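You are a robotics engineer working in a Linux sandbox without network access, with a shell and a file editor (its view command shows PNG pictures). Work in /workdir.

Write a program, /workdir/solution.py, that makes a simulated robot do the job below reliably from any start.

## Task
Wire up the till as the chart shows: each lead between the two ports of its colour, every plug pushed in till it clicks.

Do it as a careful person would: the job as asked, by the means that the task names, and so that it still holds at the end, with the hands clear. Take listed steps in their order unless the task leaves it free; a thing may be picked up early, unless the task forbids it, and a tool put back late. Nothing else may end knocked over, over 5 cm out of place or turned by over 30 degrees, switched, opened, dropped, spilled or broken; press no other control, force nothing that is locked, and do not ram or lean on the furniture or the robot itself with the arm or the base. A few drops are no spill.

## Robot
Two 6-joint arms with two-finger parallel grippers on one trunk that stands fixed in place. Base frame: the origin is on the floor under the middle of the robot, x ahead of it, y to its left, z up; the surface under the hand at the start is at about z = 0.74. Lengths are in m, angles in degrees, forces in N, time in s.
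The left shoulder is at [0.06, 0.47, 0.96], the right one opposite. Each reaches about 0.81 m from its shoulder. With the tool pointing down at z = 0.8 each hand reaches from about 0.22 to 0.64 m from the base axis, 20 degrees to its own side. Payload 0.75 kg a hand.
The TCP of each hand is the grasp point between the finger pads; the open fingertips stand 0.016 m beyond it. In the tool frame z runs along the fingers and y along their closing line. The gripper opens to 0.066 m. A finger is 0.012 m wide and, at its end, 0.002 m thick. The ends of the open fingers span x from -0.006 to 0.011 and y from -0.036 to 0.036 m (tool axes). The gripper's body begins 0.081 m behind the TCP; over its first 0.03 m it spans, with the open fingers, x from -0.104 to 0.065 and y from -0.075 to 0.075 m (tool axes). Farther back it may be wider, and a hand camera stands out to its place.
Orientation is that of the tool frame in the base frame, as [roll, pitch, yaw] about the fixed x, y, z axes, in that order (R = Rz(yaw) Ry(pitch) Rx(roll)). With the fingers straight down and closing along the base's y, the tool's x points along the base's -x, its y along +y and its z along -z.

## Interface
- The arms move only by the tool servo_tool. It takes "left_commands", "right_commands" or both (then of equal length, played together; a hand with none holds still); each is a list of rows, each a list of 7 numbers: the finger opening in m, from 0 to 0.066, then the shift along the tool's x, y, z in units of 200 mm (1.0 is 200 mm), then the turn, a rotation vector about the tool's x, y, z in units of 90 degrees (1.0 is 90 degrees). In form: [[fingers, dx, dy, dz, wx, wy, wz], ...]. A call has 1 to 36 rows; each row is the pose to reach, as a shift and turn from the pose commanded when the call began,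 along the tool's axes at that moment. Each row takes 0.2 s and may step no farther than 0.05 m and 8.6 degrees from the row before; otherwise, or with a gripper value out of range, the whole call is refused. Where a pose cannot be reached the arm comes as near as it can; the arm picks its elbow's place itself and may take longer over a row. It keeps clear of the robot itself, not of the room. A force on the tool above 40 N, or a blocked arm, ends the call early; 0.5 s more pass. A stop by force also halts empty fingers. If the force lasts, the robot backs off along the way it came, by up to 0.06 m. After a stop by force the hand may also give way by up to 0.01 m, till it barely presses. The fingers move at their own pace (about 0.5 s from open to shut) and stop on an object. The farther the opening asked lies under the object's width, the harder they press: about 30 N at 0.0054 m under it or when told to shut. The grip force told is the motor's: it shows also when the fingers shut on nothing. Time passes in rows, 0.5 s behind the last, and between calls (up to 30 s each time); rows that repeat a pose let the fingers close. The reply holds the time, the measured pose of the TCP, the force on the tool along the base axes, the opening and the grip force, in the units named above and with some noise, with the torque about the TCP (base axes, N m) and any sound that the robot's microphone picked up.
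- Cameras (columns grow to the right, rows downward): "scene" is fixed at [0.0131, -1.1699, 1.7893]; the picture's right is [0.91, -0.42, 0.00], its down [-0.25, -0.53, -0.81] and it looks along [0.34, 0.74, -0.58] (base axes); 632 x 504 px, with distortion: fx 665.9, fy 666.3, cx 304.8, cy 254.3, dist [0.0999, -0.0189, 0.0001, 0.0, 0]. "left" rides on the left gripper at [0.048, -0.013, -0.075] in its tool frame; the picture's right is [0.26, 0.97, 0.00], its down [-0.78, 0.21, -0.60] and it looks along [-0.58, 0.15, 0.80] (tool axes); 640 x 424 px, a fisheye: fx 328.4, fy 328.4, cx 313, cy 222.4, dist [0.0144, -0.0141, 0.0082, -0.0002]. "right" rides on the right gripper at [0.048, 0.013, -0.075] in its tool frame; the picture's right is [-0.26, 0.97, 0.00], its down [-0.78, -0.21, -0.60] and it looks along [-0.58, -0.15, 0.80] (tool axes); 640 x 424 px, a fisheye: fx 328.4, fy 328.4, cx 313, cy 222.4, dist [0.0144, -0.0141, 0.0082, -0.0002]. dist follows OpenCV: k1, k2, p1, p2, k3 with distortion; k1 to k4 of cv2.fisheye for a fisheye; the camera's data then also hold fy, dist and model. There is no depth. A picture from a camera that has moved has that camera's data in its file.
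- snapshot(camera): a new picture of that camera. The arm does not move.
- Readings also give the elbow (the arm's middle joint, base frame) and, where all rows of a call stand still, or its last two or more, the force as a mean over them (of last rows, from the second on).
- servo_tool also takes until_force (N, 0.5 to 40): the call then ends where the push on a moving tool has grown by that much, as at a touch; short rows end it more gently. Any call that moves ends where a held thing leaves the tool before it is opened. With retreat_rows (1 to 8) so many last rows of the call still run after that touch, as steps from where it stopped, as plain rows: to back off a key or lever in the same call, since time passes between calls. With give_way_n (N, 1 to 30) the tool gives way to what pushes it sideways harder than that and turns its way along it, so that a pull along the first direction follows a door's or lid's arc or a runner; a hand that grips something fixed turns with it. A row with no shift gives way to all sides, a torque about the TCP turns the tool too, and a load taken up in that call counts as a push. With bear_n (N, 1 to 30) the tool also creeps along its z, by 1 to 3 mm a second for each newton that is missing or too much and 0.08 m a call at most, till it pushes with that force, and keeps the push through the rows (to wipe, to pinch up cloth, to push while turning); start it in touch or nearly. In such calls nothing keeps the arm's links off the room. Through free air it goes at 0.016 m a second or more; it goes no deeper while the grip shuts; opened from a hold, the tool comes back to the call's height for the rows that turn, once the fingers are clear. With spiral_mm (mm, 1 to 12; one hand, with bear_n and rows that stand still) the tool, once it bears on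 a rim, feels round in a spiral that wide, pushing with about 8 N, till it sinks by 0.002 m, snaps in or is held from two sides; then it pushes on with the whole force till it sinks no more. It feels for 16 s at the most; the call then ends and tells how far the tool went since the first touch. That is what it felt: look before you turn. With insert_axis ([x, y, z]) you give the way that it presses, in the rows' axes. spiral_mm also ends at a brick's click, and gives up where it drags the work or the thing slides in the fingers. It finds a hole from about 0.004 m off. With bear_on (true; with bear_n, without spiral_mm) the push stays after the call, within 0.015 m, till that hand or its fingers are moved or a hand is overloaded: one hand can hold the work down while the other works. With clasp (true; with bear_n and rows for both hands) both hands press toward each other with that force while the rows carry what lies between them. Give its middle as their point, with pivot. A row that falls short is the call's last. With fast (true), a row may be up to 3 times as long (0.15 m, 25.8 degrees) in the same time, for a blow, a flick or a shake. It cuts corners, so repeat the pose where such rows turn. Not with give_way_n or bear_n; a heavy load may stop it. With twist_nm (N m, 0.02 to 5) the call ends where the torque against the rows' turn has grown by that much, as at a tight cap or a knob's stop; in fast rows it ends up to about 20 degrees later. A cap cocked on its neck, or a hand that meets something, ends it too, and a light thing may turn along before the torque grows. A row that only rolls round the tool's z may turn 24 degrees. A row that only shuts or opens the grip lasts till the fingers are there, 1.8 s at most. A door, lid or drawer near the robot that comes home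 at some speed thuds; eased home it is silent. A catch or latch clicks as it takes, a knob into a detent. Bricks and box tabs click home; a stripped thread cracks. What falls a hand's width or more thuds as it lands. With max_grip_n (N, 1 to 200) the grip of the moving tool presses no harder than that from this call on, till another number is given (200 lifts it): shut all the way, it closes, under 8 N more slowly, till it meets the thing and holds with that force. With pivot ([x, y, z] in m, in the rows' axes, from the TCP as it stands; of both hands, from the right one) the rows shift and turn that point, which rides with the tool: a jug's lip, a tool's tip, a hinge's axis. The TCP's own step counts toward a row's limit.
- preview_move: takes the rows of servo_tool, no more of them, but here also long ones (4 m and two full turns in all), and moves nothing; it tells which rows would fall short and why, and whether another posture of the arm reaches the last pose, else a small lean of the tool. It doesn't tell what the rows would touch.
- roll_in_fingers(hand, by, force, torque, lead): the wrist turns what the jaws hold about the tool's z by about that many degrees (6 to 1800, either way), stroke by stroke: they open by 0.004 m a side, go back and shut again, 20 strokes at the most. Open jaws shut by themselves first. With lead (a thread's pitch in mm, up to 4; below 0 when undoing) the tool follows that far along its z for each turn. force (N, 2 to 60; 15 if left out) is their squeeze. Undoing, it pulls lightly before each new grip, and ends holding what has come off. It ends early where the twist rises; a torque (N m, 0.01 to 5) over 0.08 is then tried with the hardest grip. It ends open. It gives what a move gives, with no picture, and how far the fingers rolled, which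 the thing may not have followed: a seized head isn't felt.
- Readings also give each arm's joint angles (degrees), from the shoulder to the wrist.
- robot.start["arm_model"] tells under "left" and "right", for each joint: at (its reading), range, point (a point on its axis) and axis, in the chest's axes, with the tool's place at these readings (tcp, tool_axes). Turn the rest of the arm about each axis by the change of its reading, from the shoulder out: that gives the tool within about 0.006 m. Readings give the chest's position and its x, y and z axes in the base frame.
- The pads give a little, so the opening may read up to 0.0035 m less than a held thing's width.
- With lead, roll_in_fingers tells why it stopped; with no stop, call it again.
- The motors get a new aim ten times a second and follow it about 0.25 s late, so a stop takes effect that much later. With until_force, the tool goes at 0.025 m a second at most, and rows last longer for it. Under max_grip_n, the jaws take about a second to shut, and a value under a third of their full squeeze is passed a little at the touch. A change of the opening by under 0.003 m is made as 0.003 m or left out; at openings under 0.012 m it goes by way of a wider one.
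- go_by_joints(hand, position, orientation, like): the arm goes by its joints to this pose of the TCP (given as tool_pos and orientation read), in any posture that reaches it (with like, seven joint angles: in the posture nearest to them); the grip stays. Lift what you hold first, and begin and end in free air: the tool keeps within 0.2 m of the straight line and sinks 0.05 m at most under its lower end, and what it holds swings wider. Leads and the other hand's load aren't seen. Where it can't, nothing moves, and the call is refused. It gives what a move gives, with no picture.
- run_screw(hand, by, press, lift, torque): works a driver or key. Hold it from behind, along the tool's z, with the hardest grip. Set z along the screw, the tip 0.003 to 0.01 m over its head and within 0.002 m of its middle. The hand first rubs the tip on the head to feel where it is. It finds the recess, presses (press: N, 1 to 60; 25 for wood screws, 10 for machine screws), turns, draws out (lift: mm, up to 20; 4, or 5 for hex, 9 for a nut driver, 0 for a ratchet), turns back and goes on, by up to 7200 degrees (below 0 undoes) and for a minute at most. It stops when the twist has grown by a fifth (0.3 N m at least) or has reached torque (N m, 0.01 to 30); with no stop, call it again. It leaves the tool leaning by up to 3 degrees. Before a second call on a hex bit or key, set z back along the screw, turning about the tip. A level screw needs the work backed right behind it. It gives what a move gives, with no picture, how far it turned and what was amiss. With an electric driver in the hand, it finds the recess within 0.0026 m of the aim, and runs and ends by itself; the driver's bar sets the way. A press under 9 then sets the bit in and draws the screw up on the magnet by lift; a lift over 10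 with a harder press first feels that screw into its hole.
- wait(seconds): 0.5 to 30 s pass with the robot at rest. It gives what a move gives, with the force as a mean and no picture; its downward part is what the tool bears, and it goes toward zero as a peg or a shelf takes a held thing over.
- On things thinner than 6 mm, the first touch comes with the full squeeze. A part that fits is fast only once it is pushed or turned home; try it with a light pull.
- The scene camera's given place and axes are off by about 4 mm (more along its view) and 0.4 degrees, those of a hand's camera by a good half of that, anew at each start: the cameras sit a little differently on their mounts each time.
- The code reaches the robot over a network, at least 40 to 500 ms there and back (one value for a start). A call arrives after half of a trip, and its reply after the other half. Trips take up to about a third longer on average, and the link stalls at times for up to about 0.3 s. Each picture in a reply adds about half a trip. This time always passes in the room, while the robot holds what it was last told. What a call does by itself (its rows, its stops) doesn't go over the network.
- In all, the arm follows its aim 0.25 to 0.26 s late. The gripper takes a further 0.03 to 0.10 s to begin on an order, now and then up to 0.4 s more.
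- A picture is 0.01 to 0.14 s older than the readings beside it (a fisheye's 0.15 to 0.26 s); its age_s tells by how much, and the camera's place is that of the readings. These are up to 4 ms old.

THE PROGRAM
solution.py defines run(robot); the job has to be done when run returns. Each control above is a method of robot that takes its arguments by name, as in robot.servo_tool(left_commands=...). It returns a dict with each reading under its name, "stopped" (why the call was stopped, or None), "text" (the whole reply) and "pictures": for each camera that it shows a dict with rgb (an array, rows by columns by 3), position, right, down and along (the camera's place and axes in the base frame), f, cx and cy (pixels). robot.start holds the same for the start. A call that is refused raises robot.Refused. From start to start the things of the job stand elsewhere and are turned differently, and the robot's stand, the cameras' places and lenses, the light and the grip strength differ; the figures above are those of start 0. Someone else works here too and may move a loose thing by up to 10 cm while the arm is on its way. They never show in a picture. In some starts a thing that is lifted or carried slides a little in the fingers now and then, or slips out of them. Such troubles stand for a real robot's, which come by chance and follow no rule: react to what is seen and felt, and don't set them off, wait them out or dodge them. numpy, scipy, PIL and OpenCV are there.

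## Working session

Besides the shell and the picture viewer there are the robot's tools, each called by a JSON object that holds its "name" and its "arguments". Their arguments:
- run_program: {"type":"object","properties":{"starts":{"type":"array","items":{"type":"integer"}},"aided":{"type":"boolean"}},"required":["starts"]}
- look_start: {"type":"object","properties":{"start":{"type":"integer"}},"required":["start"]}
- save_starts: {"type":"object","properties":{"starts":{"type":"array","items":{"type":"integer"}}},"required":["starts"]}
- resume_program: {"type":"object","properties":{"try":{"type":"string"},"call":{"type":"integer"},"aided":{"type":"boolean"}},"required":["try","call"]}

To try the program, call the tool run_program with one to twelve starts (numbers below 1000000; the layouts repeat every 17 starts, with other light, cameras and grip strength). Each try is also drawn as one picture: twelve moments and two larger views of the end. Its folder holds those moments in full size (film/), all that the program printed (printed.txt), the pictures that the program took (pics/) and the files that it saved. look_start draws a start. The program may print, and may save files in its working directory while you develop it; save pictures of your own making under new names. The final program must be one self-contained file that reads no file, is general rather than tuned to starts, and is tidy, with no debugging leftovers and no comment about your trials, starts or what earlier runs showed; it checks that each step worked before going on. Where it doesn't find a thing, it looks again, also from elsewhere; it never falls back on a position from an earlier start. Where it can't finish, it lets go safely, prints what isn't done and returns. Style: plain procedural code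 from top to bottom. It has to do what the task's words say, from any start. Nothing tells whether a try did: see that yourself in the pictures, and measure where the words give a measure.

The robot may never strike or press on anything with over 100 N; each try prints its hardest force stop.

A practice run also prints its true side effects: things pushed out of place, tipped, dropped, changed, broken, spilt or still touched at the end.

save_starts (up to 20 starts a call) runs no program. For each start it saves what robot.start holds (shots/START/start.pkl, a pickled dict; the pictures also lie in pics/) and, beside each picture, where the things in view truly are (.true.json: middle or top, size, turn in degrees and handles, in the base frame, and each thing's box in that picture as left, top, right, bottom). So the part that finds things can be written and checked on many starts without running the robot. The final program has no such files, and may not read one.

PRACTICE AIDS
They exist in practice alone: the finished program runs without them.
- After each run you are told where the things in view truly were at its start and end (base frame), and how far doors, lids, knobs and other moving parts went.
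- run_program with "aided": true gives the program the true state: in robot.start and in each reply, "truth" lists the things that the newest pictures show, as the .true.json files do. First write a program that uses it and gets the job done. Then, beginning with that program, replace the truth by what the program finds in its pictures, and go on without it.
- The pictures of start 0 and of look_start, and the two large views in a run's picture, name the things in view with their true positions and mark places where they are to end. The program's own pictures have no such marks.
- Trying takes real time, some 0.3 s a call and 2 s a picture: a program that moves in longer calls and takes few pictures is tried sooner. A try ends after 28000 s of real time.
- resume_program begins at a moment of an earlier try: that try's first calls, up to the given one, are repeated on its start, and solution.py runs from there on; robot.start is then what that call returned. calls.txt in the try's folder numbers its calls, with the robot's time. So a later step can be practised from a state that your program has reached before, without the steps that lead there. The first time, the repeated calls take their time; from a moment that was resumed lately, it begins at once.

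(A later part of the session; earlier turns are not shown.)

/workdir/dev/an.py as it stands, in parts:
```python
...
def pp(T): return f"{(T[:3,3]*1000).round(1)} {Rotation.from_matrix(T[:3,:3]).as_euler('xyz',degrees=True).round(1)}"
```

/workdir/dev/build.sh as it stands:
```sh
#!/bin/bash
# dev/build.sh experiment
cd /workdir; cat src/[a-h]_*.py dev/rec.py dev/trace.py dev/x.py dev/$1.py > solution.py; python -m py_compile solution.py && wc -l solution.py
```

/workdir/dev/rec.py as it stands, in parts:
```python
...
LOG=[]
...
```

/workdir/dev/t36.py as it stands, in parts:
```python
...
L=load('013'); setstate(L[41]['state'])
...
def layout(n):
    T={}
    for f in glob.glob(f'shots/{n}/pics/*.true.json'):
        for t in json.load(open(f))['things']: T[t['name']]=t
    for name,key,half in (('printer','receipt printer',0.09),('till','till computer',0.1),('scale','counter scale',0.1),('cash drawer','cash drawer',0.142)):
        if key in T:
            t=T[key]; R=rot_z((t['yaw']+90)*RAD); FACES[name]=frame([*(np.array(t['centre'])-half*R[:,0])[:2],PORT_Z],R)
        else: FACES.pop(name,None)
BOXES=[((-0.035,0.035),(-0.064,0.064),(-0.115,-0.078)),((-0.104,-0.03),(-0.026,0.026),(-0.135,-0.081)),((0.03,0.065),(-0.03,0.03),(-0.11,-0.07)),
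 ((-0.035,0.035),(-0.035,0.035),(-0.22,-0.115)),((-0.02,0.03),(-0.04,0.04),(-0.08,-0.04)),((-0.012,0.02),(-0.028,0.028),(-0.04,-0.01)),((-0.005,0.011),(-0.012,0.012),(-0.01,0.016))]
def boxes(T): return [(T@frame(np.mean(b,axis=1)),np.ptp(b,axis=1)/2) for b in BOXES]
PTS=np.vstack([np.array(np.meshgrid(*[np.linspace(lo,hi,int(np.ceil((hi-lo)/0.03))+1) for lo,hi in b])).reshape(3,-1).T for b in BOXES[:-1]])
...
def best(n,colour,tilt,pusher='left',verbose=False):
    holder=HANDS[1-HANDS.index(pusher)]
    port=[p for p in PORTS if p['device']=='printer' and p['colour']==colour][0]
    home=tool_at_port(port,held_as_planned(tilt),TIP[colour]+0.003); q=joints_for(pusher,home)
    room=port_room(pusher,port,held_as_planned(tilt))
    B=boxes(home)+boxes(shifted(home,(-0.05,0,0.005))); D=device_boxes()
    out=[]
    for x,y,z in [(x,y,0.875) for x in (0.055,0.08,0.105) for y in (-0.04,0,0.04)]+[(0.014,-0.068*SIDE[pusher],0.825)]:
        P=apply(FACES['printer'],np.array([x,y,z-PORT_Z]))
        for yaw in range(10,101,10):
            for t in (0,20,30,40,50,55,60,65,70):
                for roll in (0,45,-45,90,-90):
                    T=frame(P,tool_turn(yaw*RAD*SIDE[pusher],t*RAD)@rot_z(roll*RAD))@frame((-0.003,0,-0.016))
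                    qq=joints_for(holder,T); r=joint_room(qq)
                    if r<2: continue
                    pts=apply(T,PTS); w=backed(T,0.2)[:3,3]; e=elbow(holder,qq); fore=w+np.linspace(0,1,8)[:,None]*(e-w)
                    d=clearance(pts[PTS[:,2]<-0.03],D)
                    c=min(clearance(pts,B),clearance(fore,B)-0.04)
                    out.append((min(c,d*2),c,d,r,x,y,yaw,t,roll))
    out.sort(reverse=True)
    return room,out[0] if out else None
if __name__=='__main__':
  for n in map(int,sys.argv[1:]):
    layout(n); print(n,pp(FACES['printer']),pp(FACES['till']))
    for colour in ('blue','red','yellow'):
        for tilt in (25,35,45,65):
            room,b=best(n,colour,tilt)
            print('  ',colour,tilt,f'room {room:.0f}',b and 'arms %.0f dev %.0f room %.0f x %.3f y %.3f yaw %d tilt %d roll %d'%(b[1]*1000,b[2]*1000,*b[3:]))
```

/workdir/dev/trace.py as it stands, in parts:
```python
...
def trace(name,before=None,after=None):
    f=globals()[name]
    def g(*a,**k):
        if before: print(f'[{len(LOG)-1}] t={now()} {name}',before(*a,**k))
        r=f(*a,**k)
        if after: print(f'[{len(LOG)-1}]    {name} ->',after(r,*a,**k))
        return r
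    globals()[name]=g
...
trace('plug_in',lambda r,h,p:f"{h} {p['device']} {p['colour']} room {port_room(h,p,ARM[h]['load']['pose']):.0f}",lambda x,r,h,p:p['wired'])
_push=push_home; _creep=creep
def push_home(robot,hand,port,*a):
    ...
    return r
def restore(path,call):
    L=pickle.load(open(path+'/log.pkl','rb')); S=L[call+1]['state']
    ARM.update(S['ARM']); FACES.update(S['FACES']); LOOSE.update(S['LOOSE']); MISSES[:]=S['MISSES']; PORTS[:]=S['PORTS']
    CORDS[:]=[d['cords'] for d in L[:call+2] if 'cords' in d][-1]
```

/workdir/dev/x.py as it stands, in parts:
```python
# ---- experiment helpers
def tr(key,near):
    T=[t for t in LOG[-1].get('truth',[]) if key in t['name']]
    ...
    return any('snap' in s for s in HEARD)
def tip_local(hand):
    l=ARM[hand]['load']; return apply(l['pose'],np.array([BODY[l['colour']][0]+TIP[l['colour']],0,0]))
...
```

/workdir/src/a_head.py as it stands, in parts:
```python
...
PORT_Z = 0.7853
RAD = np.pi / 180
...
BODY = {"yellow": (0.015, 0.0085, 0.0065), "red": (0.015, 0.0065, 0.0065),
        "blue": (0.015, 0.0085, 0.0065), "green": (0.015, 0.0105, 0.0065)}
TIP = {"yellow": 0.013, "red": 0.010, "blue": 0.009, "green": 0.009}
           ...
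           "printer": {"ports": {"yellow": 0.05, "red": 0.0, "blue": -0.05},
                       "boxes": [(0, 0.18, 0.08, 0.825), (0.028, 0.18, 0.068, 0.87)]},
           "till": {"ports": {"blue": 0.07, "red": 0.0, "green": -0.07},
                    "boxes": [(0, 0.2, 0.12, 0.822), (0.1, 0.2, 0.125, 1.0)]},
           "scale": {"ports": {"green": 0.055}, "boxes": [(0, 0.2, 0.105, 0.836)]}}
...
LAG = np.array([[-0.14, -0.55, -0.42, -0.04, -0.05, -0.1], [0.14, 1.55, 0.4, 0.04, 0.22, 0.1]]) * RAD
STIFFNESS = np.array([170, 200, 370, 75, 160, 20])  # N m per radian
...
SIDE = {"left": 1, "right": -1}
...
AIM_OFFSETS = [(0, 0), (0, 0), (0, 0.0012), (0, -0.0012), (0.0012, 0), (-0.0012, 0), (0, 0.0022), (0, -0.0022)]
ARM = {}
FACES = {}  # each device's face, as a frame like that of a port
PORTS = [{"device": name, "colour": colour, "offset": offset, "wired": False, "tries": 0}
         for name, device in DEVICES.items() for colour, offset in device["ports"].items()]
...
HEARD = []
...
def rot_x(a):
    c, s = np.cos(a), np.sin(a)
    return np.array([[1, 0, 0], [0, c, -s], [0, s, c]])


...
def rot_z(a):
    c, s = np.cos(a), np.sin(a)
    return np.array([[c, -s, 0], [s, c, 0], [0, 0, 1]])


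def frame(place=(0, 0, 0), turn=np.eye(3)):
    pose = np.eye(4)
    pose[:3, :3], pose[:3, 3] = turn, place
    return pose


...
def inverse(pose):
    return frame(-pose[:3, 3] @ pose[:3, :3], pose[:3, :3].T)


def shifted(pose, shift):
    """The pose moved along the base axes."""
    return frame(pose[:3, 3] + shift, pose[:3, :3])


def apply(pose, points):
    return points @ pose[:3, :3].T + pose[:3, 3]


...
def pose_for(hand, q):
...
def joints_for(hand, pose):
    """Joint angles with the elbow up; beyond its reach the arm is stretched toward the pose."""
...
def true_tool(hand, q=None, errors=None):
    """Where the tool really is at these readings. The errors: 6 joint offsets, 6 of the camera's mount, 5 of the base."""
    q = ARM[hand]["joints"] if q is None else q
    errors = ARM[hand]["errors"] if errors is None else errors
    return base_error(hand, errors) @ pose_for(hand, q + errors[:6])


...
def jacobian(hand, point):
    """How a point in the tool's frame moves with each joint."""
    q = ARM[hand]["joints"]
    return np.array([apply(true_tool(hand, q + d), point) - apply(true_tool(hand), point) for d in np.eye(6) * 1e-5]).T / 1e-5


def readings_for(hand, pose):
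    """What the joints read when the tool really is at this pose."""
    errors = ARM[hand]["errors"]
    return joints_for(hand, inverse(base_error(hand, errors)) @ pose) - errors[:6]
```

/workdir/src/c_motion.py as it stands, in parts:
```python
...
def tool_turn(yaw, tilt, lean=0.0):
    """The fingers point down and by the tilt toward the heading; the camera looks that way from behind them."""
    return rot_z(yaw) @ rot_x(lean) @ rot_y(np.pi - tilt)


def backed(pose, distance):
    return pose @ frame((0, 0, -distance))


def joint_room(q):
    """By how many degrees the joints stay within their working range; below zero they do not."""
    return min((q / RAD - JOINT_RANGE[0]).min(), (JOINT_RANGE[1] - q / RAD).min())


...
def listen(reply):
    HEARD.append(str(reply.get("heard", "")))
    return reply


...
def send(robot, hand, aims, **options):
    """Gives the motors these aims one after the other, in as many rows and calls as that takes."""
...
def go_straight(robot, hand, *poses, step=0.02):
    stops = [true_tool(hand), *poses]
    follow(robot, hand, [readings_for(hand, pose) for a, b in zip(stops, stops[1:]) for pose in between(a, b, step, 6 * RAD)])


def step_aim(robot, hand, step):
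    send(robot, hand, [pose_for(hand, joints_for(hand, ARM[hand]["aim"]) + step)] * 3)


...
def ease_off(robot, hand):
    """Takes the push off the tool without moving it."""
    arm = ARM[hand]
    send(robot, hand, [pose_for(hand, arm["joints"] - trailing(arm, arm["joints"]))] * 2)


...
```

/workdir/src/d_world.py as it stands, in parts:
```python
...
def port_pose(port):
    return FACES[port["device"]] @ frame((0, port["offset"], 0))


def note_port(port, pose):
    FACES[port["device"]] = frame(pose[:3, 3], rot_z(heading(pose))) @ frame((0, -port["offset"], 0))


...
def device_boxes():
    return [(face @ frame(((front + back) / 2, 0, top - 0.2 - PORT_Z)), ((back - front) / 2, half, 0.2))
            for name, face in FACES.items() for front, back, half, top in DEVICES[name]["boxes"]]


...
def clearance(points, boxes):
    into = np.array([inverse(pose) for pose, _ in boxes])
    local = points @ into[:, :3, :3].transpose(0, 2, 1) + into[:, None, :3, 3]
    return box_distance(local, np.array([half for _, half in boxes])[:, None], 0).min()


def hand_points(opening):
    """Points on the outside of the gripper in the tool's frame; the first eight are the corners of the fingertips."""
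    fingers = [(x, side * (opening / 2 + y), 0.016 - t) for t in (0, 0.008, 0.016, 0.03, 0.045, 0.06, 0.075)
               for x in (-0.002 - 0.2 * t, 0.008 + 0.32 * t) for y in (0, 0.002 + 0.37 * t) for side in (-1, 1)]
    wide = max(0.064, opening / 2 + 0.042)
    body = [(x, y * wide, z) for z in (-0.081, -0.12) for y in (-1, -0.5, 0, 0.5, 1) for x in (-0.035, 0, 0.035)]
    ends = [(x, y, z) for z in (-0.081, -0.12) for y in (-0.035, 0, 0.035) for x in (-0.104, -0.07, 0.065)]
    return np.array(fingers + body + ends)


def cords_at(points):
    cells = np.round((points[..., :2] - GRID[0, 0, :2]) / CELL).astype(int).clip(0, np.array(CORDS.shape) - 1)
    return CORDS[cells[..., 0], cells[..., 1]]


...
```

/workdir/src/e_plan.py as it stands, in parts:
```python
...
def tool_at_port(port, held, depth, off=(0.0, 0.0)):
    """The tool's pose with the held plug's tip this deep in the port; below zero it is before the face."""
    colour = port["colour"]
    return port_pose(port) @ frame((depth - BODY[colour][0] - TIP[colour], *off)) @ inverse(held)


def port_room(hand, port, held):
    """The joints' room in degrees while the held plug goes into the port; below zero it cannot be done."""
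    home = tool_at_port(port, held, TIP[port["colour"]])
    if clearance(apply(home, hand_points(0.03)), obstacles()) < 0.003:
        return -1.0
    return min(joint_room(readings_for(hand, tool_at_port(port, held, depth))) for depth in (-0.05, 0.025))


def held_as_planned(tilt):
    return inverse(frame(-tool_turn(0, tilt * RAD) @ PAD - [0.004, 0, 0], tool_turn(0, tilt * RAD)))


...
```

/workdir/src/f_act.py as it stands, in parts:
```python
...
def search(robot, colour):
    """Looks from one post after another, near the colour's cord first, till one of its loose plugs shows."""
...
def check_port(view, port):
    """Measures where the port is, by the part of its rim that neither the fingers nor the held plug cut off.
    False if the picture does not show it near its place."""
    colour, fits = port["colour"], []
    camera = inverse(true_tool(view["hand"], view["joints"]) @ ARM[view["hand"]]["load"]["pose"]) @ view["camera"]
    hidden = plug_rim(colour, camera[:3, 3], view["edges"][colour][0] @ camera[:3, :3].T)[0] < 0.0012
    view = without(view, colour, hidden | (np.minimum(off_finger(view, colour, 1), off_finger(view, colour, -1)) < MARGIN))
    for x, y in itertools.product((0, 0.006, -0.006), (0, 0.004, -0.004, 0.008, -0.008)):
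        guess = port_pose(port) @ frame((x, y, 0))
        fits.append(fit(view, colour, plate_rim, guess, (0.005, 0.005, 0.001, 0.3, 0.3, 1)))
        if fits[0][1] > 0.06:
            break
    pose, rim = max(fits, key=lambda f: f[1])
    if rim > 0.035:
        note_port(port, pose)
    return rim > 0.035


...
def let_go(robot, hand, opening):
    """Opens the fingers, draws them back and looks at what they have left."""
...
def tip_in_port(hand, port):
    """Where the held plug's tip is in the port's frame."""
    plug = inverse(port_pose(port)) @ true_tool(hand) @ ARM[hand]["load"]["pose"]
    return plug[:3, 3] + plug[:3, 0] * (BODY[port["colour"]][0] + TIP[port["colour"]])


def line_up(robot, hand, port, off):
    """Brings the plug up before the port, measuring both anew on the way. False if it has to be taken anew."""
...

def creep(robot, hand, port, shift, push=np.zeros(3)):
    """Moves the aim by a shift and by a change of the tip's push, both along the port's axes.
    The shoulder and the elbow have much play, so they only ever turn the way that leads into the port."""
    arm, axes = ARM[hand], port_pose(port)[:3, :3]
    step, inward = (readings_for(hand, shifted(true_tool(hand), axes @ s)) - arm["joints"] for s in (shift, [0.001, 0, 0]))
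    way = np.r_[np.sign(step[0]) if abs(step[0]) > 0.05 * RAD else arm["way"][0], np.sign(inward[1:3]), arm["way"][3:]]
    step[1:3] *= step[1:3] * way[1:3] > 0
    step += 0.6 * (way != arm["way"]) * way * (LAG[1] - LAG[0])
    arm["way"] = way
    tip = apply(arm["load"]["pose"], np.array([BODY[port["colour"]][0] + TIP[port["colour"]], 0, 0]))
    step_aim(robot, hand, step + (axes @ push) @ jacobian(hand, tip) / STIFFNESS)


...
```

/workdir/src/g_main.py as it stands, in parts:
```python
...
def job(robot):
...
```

View /workdir/out/a.png

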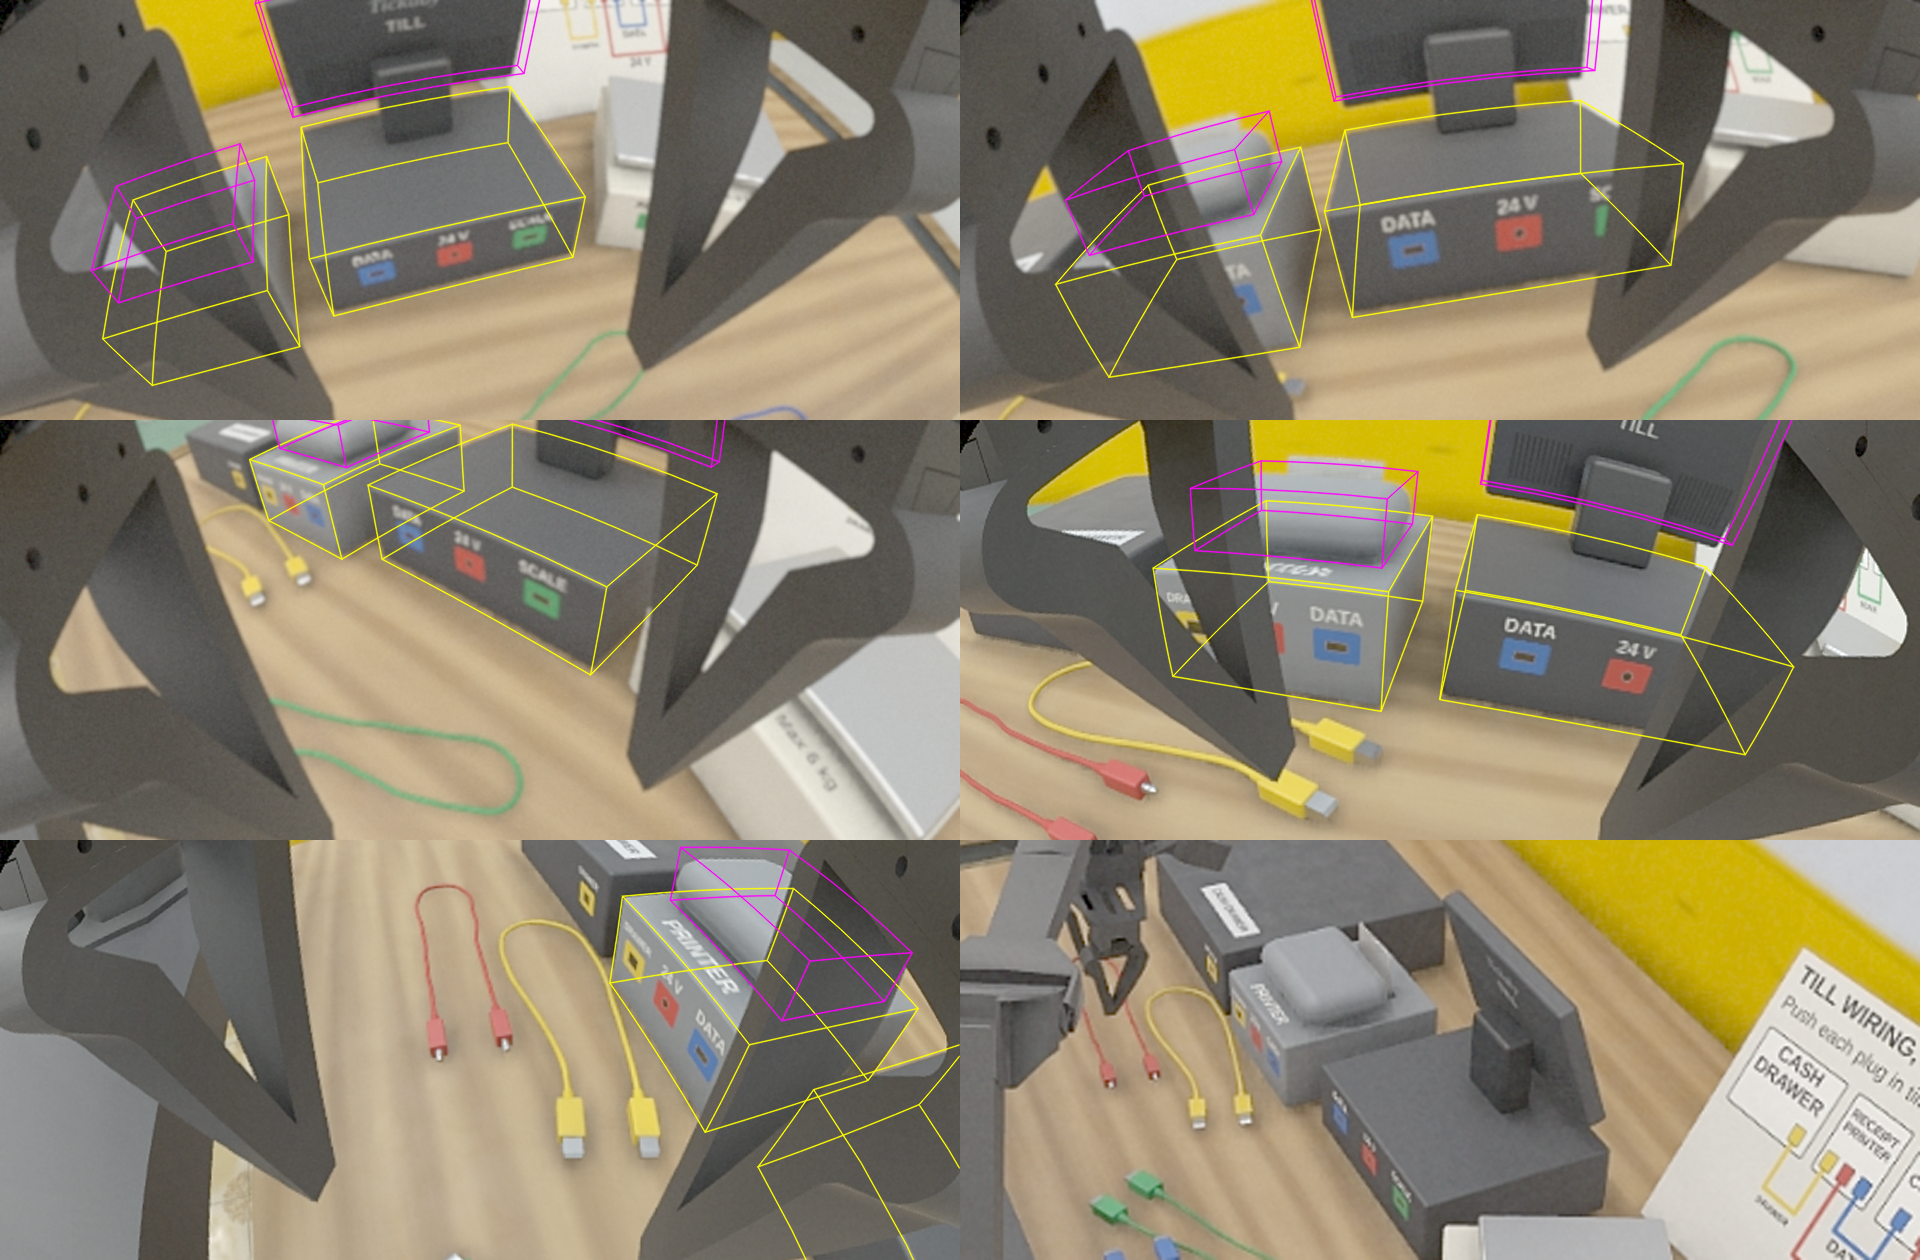

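```bash
cd /workdir; sed -i 's/(0.028, 0.18, 0.068, 0.87)/(0.032, 0.15, 0.066, 0.865)/; s/(0.1, 0.2, 0.125, 1.0)/(0.115, 0.2, 0.12, 1.0)/' src/a_head.py
python - <<'E'
s=open('/workdir/dev/t36.py').read()
a=s.index('BOXES='); b=s.index('def boxes')
s=s[:a]+'''BOXES=[((-0.024,0.022),(-0.075,0.075),(-0.1,-0.08)),((-0.104,-0.026),(-0.023,0.023),(-0.138,-0.098)),((0.02,0.065),(-0.024,0.024),(-0.09,-0.066)),
 ((-0.03,0.03),(-0.028,0.028),(-0.22,-0.1)),((-0.029,0.029),(-0.034,0.034),(-0.08,-0.038)),((-0.018,0.02),(-0.026,0.026),(-0.038,-0.015)),((-0.008,0.012),(-0.016,0.016),(-0.015,0.0)),((-0.005,0.011),(-0.012,0.012),(-0.0,0.016))]
'''+s[b:]
s=s.replace("[(x,y,0.875) for x in (0.055,0.08,0.105) for y in (-0.04,0,0.04)]+[(0.014,-0.068*SIDE[pusher],0.825)]","[(x,y,0.865) for x in (0.058,0.085,0.11) for y in (-0.04*SIDE[pusher],)]+[(0.016,-0.068*SIDE[pusher],0.825)]")
s=s.replace("min(c,d*2)","min(c,d*3)")
s=s[:s.index("if __name__")]+'''if __name__=='__main__':
  for n in map(int,sys.argv[1:]):
    layout(n); print(n,pp(FACES['printer']),pp(FACES['till']))
    for colour,h in (('blue','left'),('blue','right'),('red','left'),('red','right'),('yellow','left')):
        for tilt in (25,35,45):
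            port=[p for p in PORTS if p['device']=='printer' and p['colour']==colour][0]
            if port_room(h,port,held_as_planned(tilt))<0: continue
            room,b=best(n,colour,tilt,h)
            print('  ',colour,h,tilt,f'room {room:.0f}',b and 'arms %.0f dev %.0f room %.0f x %.3f y %.3f yaw %d tilt %d roll %d'%(b[1]*1000,b[2]*1000,*b[3:]))
'''
open('/workdir/dev/t36.py','w').write(s)
E
time python dev/t36.py 0 11 4 2 6 10 13
```

```text
0 [492.  152.  785.3] [0. 0. 0.] [519.  -83.  785.3] [0. 0. 0.]
   blue left 25 room 24 arms 6 dev 2 room 9 x 0.016 y -0.068 yaw 80 tilt 60 roll -45
   blue left 35 room 25 arms 10 dev 12 room 8 x 0.016 y -0.068 yaw 80 tilt 50 roll -90
   blue left 45 room 25 arms 17 dev 13 room 4 x 0.058 y -0.040 yaw 70 tilt 70 roll 0
   red left 25 room 24 arms 31 dev 26 room 3 x 0.058 y -0.040 yaw 70 tilt 60 roll -90
   red left 35 room 21 arms 38 dev 26 room 3 x 0.058 y -0.040 yaw 70 tilt 60 roll -90
   red left 45 room 23 arms 44 dev 23 room 2 x 0.016 y -0.068 yaw 80 tilt 40 roll -90
   yellow left 25 room 18 arms 65 dev 26 room 3 x 0.058 y -0.040 yaw 70 tilt 60 roll -90
   yellow left 35 room 16 arms 78 dev 26 room 3 x 0.058 y -0.040 yaw 70 tilt 60 roll -90
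   yellow left 45 room 17 arms 82 dev 27 room 3 x 0.058 y -0.040 yaw 70 tilt 60 roll 0
11 [540.  140.  785.3] [0. 0. 0.] [502.  -87.  785.3] [0. 0. 0.]
   blue left 25 room 16 arms -2 dev -1 room 5 x 0.016 y -0.068 yaw 70 tilt 55 roll 0
   blue left 35 room 18 arms 2 dev 7 room 4 x 0.016 y -0.068 yaw 70 tilt 50 roll -90
   blue left 45 room 19 arms 4 dev 5 room 3 x 0.016 y -0.068 yaw 70 tilt 50 roll -45
   red left 25 room 23 arms 17 dev 5 room 3 x 0.016 y -0.068 yaw 70 tilt 50 roll -45
   red left 35 room 23 arms 25 dev 8 room 3 x 0.016 y -0.068 yaw 70 tilt 50 roll 0
   red left 45 room 22 arms 31 dev 8 room 3 x 0.016 y -0.068 yaw 70 tilt 50 roll 0
   yellow left 25 room 21 arms 37 dev 12 room 8 x 0.016 y -0.068 yaw 50 tilt 50 roll -90
   yellow left 35 room 17 arms 35 dev 12 room 8 x 0.016 y -0.068 yaw 50 tilt 50 roll -90
   yellow left 45 room 18 arms 42 dev 12 room 8 x 0.016 y -0.068 yaw 50 tilt 50 roll -90
4 [536.   46.6 785.3] [ 0.  0. -1.] [ 508.  -190.7  785.3] [0. 0. 1.]
   blue left 35 room 2 arms 11 dev 4 room 10 x 0.016 y -0.068 yaw 90 tilt 50 roll -45
   blue left 45 room 5 arms 16 dev 4 room 10 x 0.016 y -0.068 yaw 90 tilt 50 roll -45
   blue right 35 room 3 arms 98 dev 31 room 9 x 0.085 y 0.040 yaw 80 tilt 50 roll -45
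   blue right 45 room 5 arms 100 dev 34 room 8 x 0.058 y 0.040 yaw 90 tilt 50 roll -90
   red left 25 room 9 arms 17 dev 11 room 13 x 0.016 y -0.068 yaw 80 tilt 40 roll -45
   red left 35 room 13 arms 30 dev 15 room 11 x 0.016 y -0.068 yaw 80 tilt 40 roll -90
   red left 45 room 14 arms 45 dev 15 room 11 x 0.016 y -0.068 yaw 80 tilt 40 roll -90
   yellow left 25 room 18 arms 56 dev 17 room 17 x 0.016 y -0.068 yaw 70 tilt 40 roll -45
   yellow left 35 room 20 arms 52 dev 23 room 17 x 0.016 y -0.068 yaw 70 tilt 40 roll -90
   yellow left 45 room 21 arms 63 dev 23 room 17 x 0.016 y -0.068 yaw 70 tilt 40 roll -90
2 [422.3  90.8 785.3] [ 0.  0. -5.] [ 440.  -140.   785.3] [0. 0. 0.]
   blue left 25 room 24 arms 23 dev 12 room 6 x 0.058 y -0.040 yaw 90 tilt 70 roll -45
   blue left 35 room 25 arms 46 dev 12 room 6 x 0.058 y -0.040 yaw 90 tilt 70 roll -45
   blue left 45 room 25 arms 49 dev 16 room 8 x 0.058 y -0.040 yaw 90 tilt 65 roll -90
   blue right 25 room 5 arms 107 dev 33 room 20 x 0.110 y 0.040 yaw 100 tilt 50 roll 45
   blue right 35 room 7 arms 109 dev 36 room 20 x 0.110 y 0.040 yaw 100 tilt 40 roll -90
   blue right 45 room 7 arms 115 dev 40 room 20 x 0.110 y 0.040 yaw 100 tilt 30 roll -90
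   red left 25 room 27 arms 45 dev 16 room 8 x 0.058 y -0.040 yaw 90 tilt 65 roll -90
   red left 35 room 25 arms 57 dev 24 room 20 x 0.058 y -0.040 yaw 80 tilt 60 roll -45
   red left 45 room 27 arms 69 dev 24 room 20 x 0.058 y -0.040 yaw 80 tilt 60 roll -45
   yellow left 25 room 21 arms 75 dev 26 room 2 x 0.058 y -0.040 yaw 80 tilt 60 roll -90
   yellow left 35 room 19 arms 80 dev 28 room 12 x 0.058 y -0.040 yaw 70 tilt 60 roll 0
   yellow left 45 room 23 arms 88 dev 30 room 11 x 0.058 y -0.040 yaw 70 tilt 50 roll -90
6 [529.1  87.7 785.3] [ 0.  0. -3.] [ 545.  -142.3  785.3] [ 0.  0. -1.]
   blue left 25 room 10 arms 16 dev 14 room 2 x 0.058 y -0.040 yaw 80 tilt 70 roll -45
   blue left 35 room 13 arms 24 dev 14 room 2 x 0.058 y -0.040 yaw 80 tilt 70 roll -45
   blue left 45 room 14 arms 37 dev 14 room 2 x 0.058 y -0.040 yaw 80 tilt 70 roll -45
   red left 25 room 18 arms 47 dev 13 room 3 x 0.085 y -0.040 yaw 70 tilt 70 roll -45
   red left 35 room 20 arms 54 dev 23 room 2 x 0.058 y -0.040 yaw 80 tilt 65 roll -45
   red left 45 room 21 arms 67 dev 23 room 2 x 0.058 y -0.040 yaw 80 tilt 65 roll -45
   yellow left 25 room 24 arms 67 dev 29 room 8 x 0.058 y -0.040 yaw 70 tilt 55 roll -90
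   yellow left 35 room 20 arms 81 dev 29 room 8 x 0.058 y -0.040 yaw 70 tilt 55 roll -90
   yellow left 45 room 20 arms 87 dev 30 room 5 x 0.058 y -0.040 yaw 70 tilt 50 roll -90
10 [516.1 -65.3 785.3] [ 0.  0. -3.] [ 490.  -290.   785.3] [0. 0. 0.]
   blue right 25 room 22 arms 73 dev 25 room 4 x 0.085 y 0.040 yaw 70 tilt 55 roll -45
   blue right 35 room 24 arms 84 dev 29 room 4 x 0.058 y 0.040 yaw 80 tilt 55 roll 90
   blue right 45 room 24 arms 91 dev 31 room 3 x 0.058 y 0.040 yaw 80 tilt 50 roll -90
   red right 25 room 15 arms 38 dev 14 room 6 x 0.110 y 0.040 yaw 60 tilt 65 roll -45
   red right 35 room 17 arms 48 dev 28 room 7 x 0.058 y 0.040 yaw 80 tilt 55 roll 45
   red right 45 room 17 arms 57 dev 30 room 5 x 0.058 y 0.040 yaw 80 tilt 55 roll -45
   yellow left 35 room 4 arms 56 dev 19 room 29 x 0.016 y -0.068 yaw 70 tilt 30 roll -45
   yellow left 45 room 6 arms 61 dev 23 room 17 x 0.016 y -0.068 yaw 70 tilt 30 roll -90
13 [545.   37.4 785.3] [0. 0. 1.] [ 531.  -184.7  785.3] [0. 0. 1.]
   blue right 35 room 4 arms 99 dev 32 room 5 x 0.085 y 0.040 yaw 80 tilt 50 roll -45
   blue right 45 room 7 arms 101 dev 34 room 5 x 0.058 y 0.040 yaw 90 tilt 50 roll -90
   red left 25 room 4 arms 23 dev 15 room 6 x 0.016 y -0.068 yaw 90 tilt 40 roll -45
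   red left 35 room 9 arms 34 dev 15 room 6 x 0.016 y -0.068 yaw 90 tilt 40 roll -45
   red left 45 room 11 arms 47 dev 20 room 4 x 0.016 y -0.068 yaw 90 tilt 40 roll -90
   yellow left 25 room 15 arms 52 dev 20 room 7 x 0.016 y -0.068 yaw 80 tilt 30 roll -45
   yellow left 35 room 18 arms 59 dev 20 room 7 x 0.016 y -0.068 yaw 80 tilt 30 roll -45
   yellow left 45 room 18 arms 67 dev 23 room 10 x 0.016 y -0.068 yaw 80 tilt 40 roll -90
real	0m23.672s
user	0m23.808s
sys	0m0.048s
```

```bash
cd /workdir; cat > dev/t40.py <<'E'
__name__='x'; exec(open('dev/t36.py').read())
from scipy.optimize import differential_evolution
PTS=np.vstack([np.array(np.meshgrid(*[np.linspace(lo,hi,int(np.ceil((hi-lo)/0.015))+1) for lo,hi in b])).reshape(3,-1).T for b in BOXES[:-1]])
print(json.dumps(L[0]['arm_model']['right']['range']))
def opt(n,tilt,top,lean=0):
    layout(n); port=[p for p in PORTS if p['device']=='printer' and p['colour']=='blue'][0]
    home=tool_at_port(port,inverse(frame(turn=rot_x(lean*RAD)))@np.eye(4)@np.eye(4) if 0 else held_as_planned(tilt)@frame(turn=rot_x(lean*RAD)),TIP['blue']+0.002)
    B=boxes(home)+boxes(shifted(home,(-0.012,0,0.0))); D=device_boxes()
    def f(p,v=False):
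        x,y,yaw,t,roll=p; P=apply(FACES['printer'],np.array([x,y,top-PORT_Z]))
        T=frame(P,tool_turn(yaw*RAD,t*RAD)@rot_z(roll*RAD))@frame((-0.003,0,-0.016)); q=joints_for('right',T); r=joint_room(q)
        pts=apply(T,PTS); d=clearance(pts[PTS[:,2]<-0.03],D); c=clearance(pts,B)
        if v: print(n,'tilt',tilt,'lean',lean,'top',top,'arms %.0f dev %.0f room %.0f'%(c*1000,d*1000,r),np.round(p,3),(q/RAD).round())
        far=np.linalg.norm(backed(T,0.2)[:3,3]-ARM['right']['shoulder'])
        return -min(c,2*d)+0.01*max(0,-r)+3*max(0,far-0.6)
    b=[(0.008,0.025),(-0.074,-0.04)] if top<0.83 else [(0.05,0.12),(-0.048,0)]
    r=differential_evolution(f,b+[(10,110),(10,80),(-180,180)],seed=1,maxiter=40,popsize=10,polish=False); f(r.x,True)
for n in (11,16,0):
    for tilt,lean in ((25,0),(45,0),(55,0),(35,-37),(35,37)):
        for top in (0.825,0.865): opt(n,tilt,top,lean)
E
time python dev/t40.py
```

```text
[[-175.0, 175.0], [-104.0, 70.0], [0.0, 0.0], [2.0, 178.0], [-175.0, 175.0], [-105.0, 126.0], [-175.0, 175.0]]
11 tilt 25 lean 0 top 0.825 arms 10 dev 5 room 0 [  0.025  -0.074  74.299  50.471 -89.049] [  39.   67.   35.   42.   41. -147.]
11 tilt 25 lean 0 top 0.865 arms 4 dev 2 room 1 [   0.056   -0.047   62.187   67.394 -147.557] [ 41.  66.  40.  69.  21. 137.]
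11 tilt 45 lean 0 top 0.825 arms 21 dev 11 room 0 [  0.015  -0.073  76.653  47.857 -83.11 ] [  40.   67.   33.   39.   45. -139.]
11 tilt 45 lean 0 top 0.865 arms 10 dev 6 room 3 [  0.05   -0.048  62.949  70.62  -57.368] [  41.   64.   45.   85.   20. -150.]
11 tilt 55 lean 0 top 0.825 arms 28 dev 14 room -0 [  0.012  -0.074  77.359  46.509 -90.452] [  40.   67.   32.   37.   47. -145.]
11 tilt 55 lean 0 top 0.865 arms 15 dev 8 room 1 [  0.061  -0.048  47.506  60.467 139.73 ] [ 45.  66.  36.   6.  18. 133.]
11 tilt 35 lean -37 top 0.825 arms -16 dev -0 room 4 [ 0.022 -0.064 51.623 54.801 61.408] [46. 59. 52. 19. 14. 39.]
11 tilt 35 lean -37 top 0.865 arms -14 dev 2 room 0 [  0.052  -0.038  61.048  69.545 -40.488] [  43.   67.   39.   73.   18. -119.]
11 tilt 35 lean 37 top 0.825 arms 36 dev 18 room 1 [  0.019  -0.074  65.09   41.969 -81.623] [  43.   66.   31.   21.   44. -114.]
11 tilt 35 lean 37 top 0.865 arms 34 dev 17 room 3 [  0.052  -0.048  54.105  64.69  -57.429] [  44.   63.   44.   45.   13. -106.]
16 tilt 25 lean 0 top 0.825 arms 7 dev 4 room 1 [  0.025  -0.073  72.466  51.001 -86.386] [  39.   66.   36.   42.   40. -143.]
16 tilt 25 lean 0 top 0.865 arms 2 dev 1 room 0 [ 0.055 -0.048 62.833 72.378 29.413] [ 40.  67.  40.  86.  22. -63.]
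16 tilt 45 lean 0 top 0.825 arms 17 dev 9 room 0 [  0.017  -0.074  74.644  48.472 -73.332] [  40.   67.   34.   39.   44. -128.]
16 tilt 45 lean 0 top 0.865 arms 10 dev 5 room 0 [   0.051   -0.048   65.134   70.709 -145.836] [ 40.  67.  41.  82.  24. 124.]
16 tilt 55 lean 0 top 0.825 arms 24 dev 12 room 0 [  0.011  -0.074  77.164  47.511 -91.207] [  40.   67.   33.   39.   46. -148.]
16 tilt 55 lean 0 top 0.865 arms 16 dev 8 room 1 [  0.051  -0.047  58.804  62.626 -38.176] [ 43.  66.  36.  42.  22. -86.]
16 tilt 35 lean -37 top 0.825 arms -16 dev 3 room 6 [ 0.018 -0.06  47.452 51.581 55.258] [47. 61. 48.  1. 20. 54.]
16 tilt 35 lean -37 top 0.865 arms -10 dev 30 room -0 [  0.05   -0.044  38.159  59.574 -40.444] [ 49.  67.  32. -24.  24. -12.]
16 tilt 35 lean 37 top 0.825 arms 35 dev 18 room 0 [  0.021  -0.074  67.055  44.356 -89.639] [  42.   67.   32.   26.   43. -128.]
16 tilt 35 lean 37 top 0.865 arms 35 dev 17 room 2 [  0.052  -0.048  57.049  62.696 -57.352] [  43.   65.   38.   40.   19. -102.]
0 tilt 25 lean 0 top 0.825 arms 18 dev 9 room 0 [  0.025  -0.074  88.87   48.773 -87.   ] [  41.   67.   34.   46.   52. -156.]
0 tilt 25 lean 0 top 0.865 arms 26 dev 13 room 0 [  0.08   -0.047  70.81   72.937 -53.01 ] [  41.   67.   41.   88.   29. -150.]
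0 tilt 45 lean 0 top 0.825 arms 31 dev 16 room 0 [  0.022  -0.074  86.253  43.396 -78.106] [  42.   67.   31.   36.   54. -137.]
0 tilt 45 lean 0 top 0.865 arms 40 dev 22 room 0 [  0.069  -0.047  73.477  62.959 -28.717] [ 41.  67.  34.  58.  34. -97.]
0 tilt 55 lean 0 top 0.825 arms 40 dev 20 room -0 [  0.021  -0.074  85.997  42.378 -90.335] [  42.   67.   30.   35.   55. -147.]
0 tilt 55 lean 0 top 0.865 arms 53 dev 27 room 0 [  0.059  -0.048  76.987  60.327 -30.637] [ 41.  67.  32.  54.  39. -97.]
0 tilt 35 lean -37 top 0.825 arms -8 dev -4 room 2 [  0.02   -0.049  81.28   71.457 176.098] [41. 65. 54. 96. 38. 63.]
0 tilt 35 lean -37 top 0.865 arms 6 dev 3 room 0 [ 0.086 -0.047 62.119 60.412 65.879] [43. 67. 33. 39. 26. 20.]
0 tilt 35 lean 37 top 0.825 arms 42 dev 21 room 0 [  0.025  -0.074  76.905  37.74  -73.561] [  45.   67.   29.   24.   54. -115.]
0 tilt 35 lean 37 top 0.865 arms 62 dev 31 room 1 [  0.057  -0.048  76.179  57.212 -96.662] [  42.   66.   32.   47.   40. -157.]
real	1m21.359s
user	1m20.969s
sys	0m0.059s
```

```bash
cd /workdir; python - <<'E'
s=open('src/f_act.py').read()
a=s.index('def creep('); 
new='''def creep(robot, hand, port, shift):
    """Moves the aim by a shift along the port's axes.
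    The shoulder and the elbow have much play, so they only ever turn the way that leads into the port."""
    arm, axes = ARM[hand], port_pose(port)[:3, :3]
    step, inward = (readings_for(hand, shifted(true_tool(hand), axes @ s)) - arm["joints"] for s in (shift, [0.001, 0, 0]))
    way = np.r_[np.sign(step[0]) if abs(step[0]) > 0.05 * RAD else arm["way"][0], np.sign(inward[1:3]), arm["way"][3:]]
    step[1:3] *= step[1:3] * way[1:3] > 0
    step += 0.6 * (way != arm["way"]) * way * (LAG[1] - LAG[0])
    arm["way"] = way
    step_aim(robot, hand, step)


def touch(robot, hand, port, off):
    """Creeps along the port's axis by sight till the tip meets something."""
    arm = ARM[hand]
    free = [arm["force"]]
    while len(free) < 15 and (tip := tip_in_port(hand, port))[0] < -0.004:
        creep(robot, hand, port, [np.clip(-0.4 * tip[0], 0.002, 0.005), *0.6 * (off - tip[1:])])
        free.append(arm["force"])
    for _ in range(14):
        tip = tip_in_port(hand, port)
        if (np.median(free[-4:], axis=0) - arm["force"]) @ port_pose(port)[:3, 0] > 1.2 or tip[0] > 0.005:
            return
        creep(robot, hand, port, [0.001, *0.4 * (off - tip[1:])])


def press(robot, hand, port):
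    """Builds up the push along the port's axis and follows the plug as it goes in.
    Tells how that ended: "clicked", "blocked" at the port's mouth, or "partly in"."""
    arm, inward, colour = ARM[hand], port_pose(port)[:3, 0], port["colour"]
    tip = apply(arm["load"]["pose"], np.array([BODY[colour][0] + TIP[colour], 0, 0]))
    first, push, depths, moved = tip_in_port(hand, port)[0], 1.5, [0.0], 0.0
    HEARD.clear()
    for _ in range(40):
        more = 1.5 if moved < 0.0005 else 0.0
        step = readings_for(hand, shifted(true_tool(hand), inward * moved)) - arm["joints"]
        step_aim(robot, hand, step + more * inward @ jacobian(hand, tip) / STIFFNESS, rows=2)
        push += more
        moved = max(0, tip_in_port(hand, port)[0] - first - depths[-1])
        depths.append(depths[-1] + moved)
        if any("snap" in sound for sound in HEARD):
            return "clicked"
        if push > 7 and depths[-1] < 0.004 and depths[-1] - depths[-5] < 0.0006:
            return "blocked"
        if depths[-1] > TIP[colour] + 0.003 or np.linalg.norm(arm["force"]) > 35:
            break
    return "partly in"


def follow_device(hand, port):
    """A device that has slid before the plug is where the plug's front now is."""
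    beyond = tip_in_port(hand, port)[0] - TIP[port["colour"]]
    note_port(port, port_pose(port) @ frame((max(beyond, 0), 0, 0)))


def plug_in(robot, hand, port):
    """Puts the held plug into the port, or backs away with it if that fails."""
    arm = ARM[hand]
    for _ in range(4):
        off = np.array(AIM_OFFSETS[port["tries"] % len(AIM_OFFSETS)])
        if not line_up(robot, hand, port, off):
            return
        port["tries"] += 1
        touch(robot, hand, port, off)
        outcome = press(robot, hand, port)
        ease_off(robot, hand)
        follow_device(hand, port)
        if outcome != "blocked":
            port["wired"] = True
            let_go(robot, hand, arm["width"] + 0.011)
            return
        go_straight(robot, hand, shifted(true_tool(hand), -0.035 * port_pose(port)[:3, 0]), step=0.005)
'''
open('src/f_act.py','w').write(s[:a]+new)
s=open('src/f_act.py').read()
s=s.replace('''    if rim > 0.035:
        note_port(port, pose)
''','''    if rim > 0.035:
        sight_line = (pose - view["camera"])[:3, 3]
        note_port(port, shifted(pose, 0.5 * sight_line * (PORT_Z - pose[2, 3]) / min(sight_line[2], -0.04)))
''')
open('src/f_act.py','w').write(s)
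s=open('src/c_motion.py').read()
s=s.replace('''def step_aim(robot, hand, step):
    send(robot, hand, [pose_for(hand, joints_for(hand, ARM[hand]["aim"]) + step)] * 3)''','''def step_aim(robot, hand, step, rows=3):
    send(robot, hand, [pose_for(hand, joints_for(hand, ARM[hand]["aim"]) + step)] * rows)''')
open('src/c_motion.py','w').write(s)
s=open('src/d_world.py').read()
a=s.index('def hand_points'); b=s.index('def cords_at')
s=s[:a]+'''def hand_points(opening):
    """Points on the outside of the gripper in the tool's frame: 56 on the fingers, beginning with the corners of their tips."""
    fingers = [(x, side * (opening / 2 + y), 0.016 - t) for t in (0, 0.008, 0.016, 0.03, 0.045, 0.06, 0.075)
               for x in (-min(0.002 + 0.42 * t, 0.029), min(0.008 + 0.35 * t, 0.029)) for y in (0, min(0.002 + 0.42 * t, 0.028))
               for side in (-1, 1)]
    rail = itertools.product((-0.024, 0.022), np.linspace(-0.075, 0.075, 7), (-0.08, -0.1))
    far_block = itertools.product((-0.104, -0.065), (-0.023, 0.023), (-0.098, -0.138))
    camera = itertools.product((0.04, 0.065), (-0.025, 0.025), (-0.068, -0.09))
    wrist = itertools.product((-0.03, 0.03), (-0.03, 0.03), (-0.13, -0.17, -0.21))
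    return np.array([*fingers, *rail, *far_block, *camera, *wrist])


'''+s[b:]
open('src/d_world.py','w').write(s)
s=open('dev/trace.py').read()
a=s.index('_push=push_home'); b=s.index('def restore')
s=s[:a]+'''_touch=touch; _press=press; _creep=creep; FREE=[0]
def tr(key,near):
    T=[t for d in LOG[::-1] if d['pictures'] for t in d.get('truth',[]) if key in t['name']][:2 if 'plug' in key else 1]
    if not T: return None
    t=min(T,key=lambda t:np.linalg.norm(t['centre']-near)); return t['centre'],t['yaw']+90,t['tilt'],t['foot_top_z']
def rel(port):
    p=tr(port['colour']+' plug',port_pose(port)[:3,3]); d=tr(port['device'],port_pose(port)[:3,3])
    if not p or not d: return '?'
    R=rot_z(d[1]*RAD); half={'printer':0.09,'scale':0.1,'till':0.1,'cash drawer':0.142}[port['device']]; v=(np.array(p[0])-d[0])@R
    return f"TRUE depth {1000*(v[0]+half+0.015+0.005+TIP[port['colour']]/2):.1f} y {1000*(v[1]-port['offset']):.1f} z {p[0][2]} plug yaw {p[1]} tilt {p[2]} dev {d[0][:2]} {d[1]}"
def spy(f,name,robot,hand,port,*a):
    global step_aim
    rec=[]; ax=port_pose(port)[:3,:3]; old=step_aim; F0=[]; lead0=joints_for(hand,ARM[hand]['aim'])-ARM[hand]['joints']
    def n(*b,**k):
        old(*b,**k); t=tip_in_port(hand,port); arm=ARM[hand]
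        if name=='TOUCH':
            if t[0]<-0.003 or not F0: F0.append(arm['force']); FREE[0]=np.median(F0[-4:],axis=0)
            if t[0]>-0.006: rec.append('%.1f,%.1f,%.1f'%tuple(t*1000)+'(%.1f)'%((FREE[0]-arm['force'])@ax[:,0]))
        else:
            P=true_tool(hand); tip=apply(arm['load']['pose'],np.array([0.024,0,0])) if arm['load'] else np.zeros(3)
            F=np.linalg.solve(jacobian(hand,tip)[:,:3].T,(STIFFNESS*(joints_for(hand,arm['aim'])-arm['joints']-lead0))[:3])@ax
            rec.append('%.1f(%.0f/%.0f)'%(t[0]*1000,F[0]+1.5,(FREE[0]-arm['force'])@ax[:,0])); rec_last[:]=[(t*1000).round(1),F.round(0),((FREE[0]-arm['force'])@ax).round(0),round(np.linalg.norm(arm['force']))]
    rec_last=[]; step_aim=n; r=None
    try: r=f(robot,hand,port,*a)
    finally: step_aim=old; print(f'[{len(LOG)-1}]    {name}',port['device'],port['colour'],hand,' '.join(rec).replace('-0,','0,'),*rec_last,'=>',r)
    return r
def touch(robot,hand,port,off): return spy(_touch,'TOUCH',robot,hand,port,off)
def press(robot,hand,port,*a):
    r=spy(_press,'PRESS',robot,hand,port,*a)
    if 'truth' in LOG[0]:
        listen(robot.snapshot(camera=hand)); print('         ',rel(port))
    return r
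'''+s[b:]
open('dev/trace.py','w').write(s)
s=open('dev/x.py').read()
import re
keep=[]
for name in ('report','line','tip_local'):
    m=re.search(r'^def '+name+r'\(.*?(?=^def |\Z)',s,re.S|re.M); keep.append(m[0])
open('dev/x_old.py','w').write(s); open('dev/x.py','w').write('# ---- experiment helpers\n'+''.join(keep))
E
sed -i 's/for _ in range(40):\n        if all/XX/' src/g_main.py; cat > dev/full.py <<'E'
_next=next_plug; BUDGET=[22]
def next_plug(*a):
    BUDGET[0]-=1
    if BUDGET[0]<0: raise SystemError('budget')
    return _next(*a)
def main(robot): job(robot)
E
dev/build.sh full
```

```text
1443 solution.py
```

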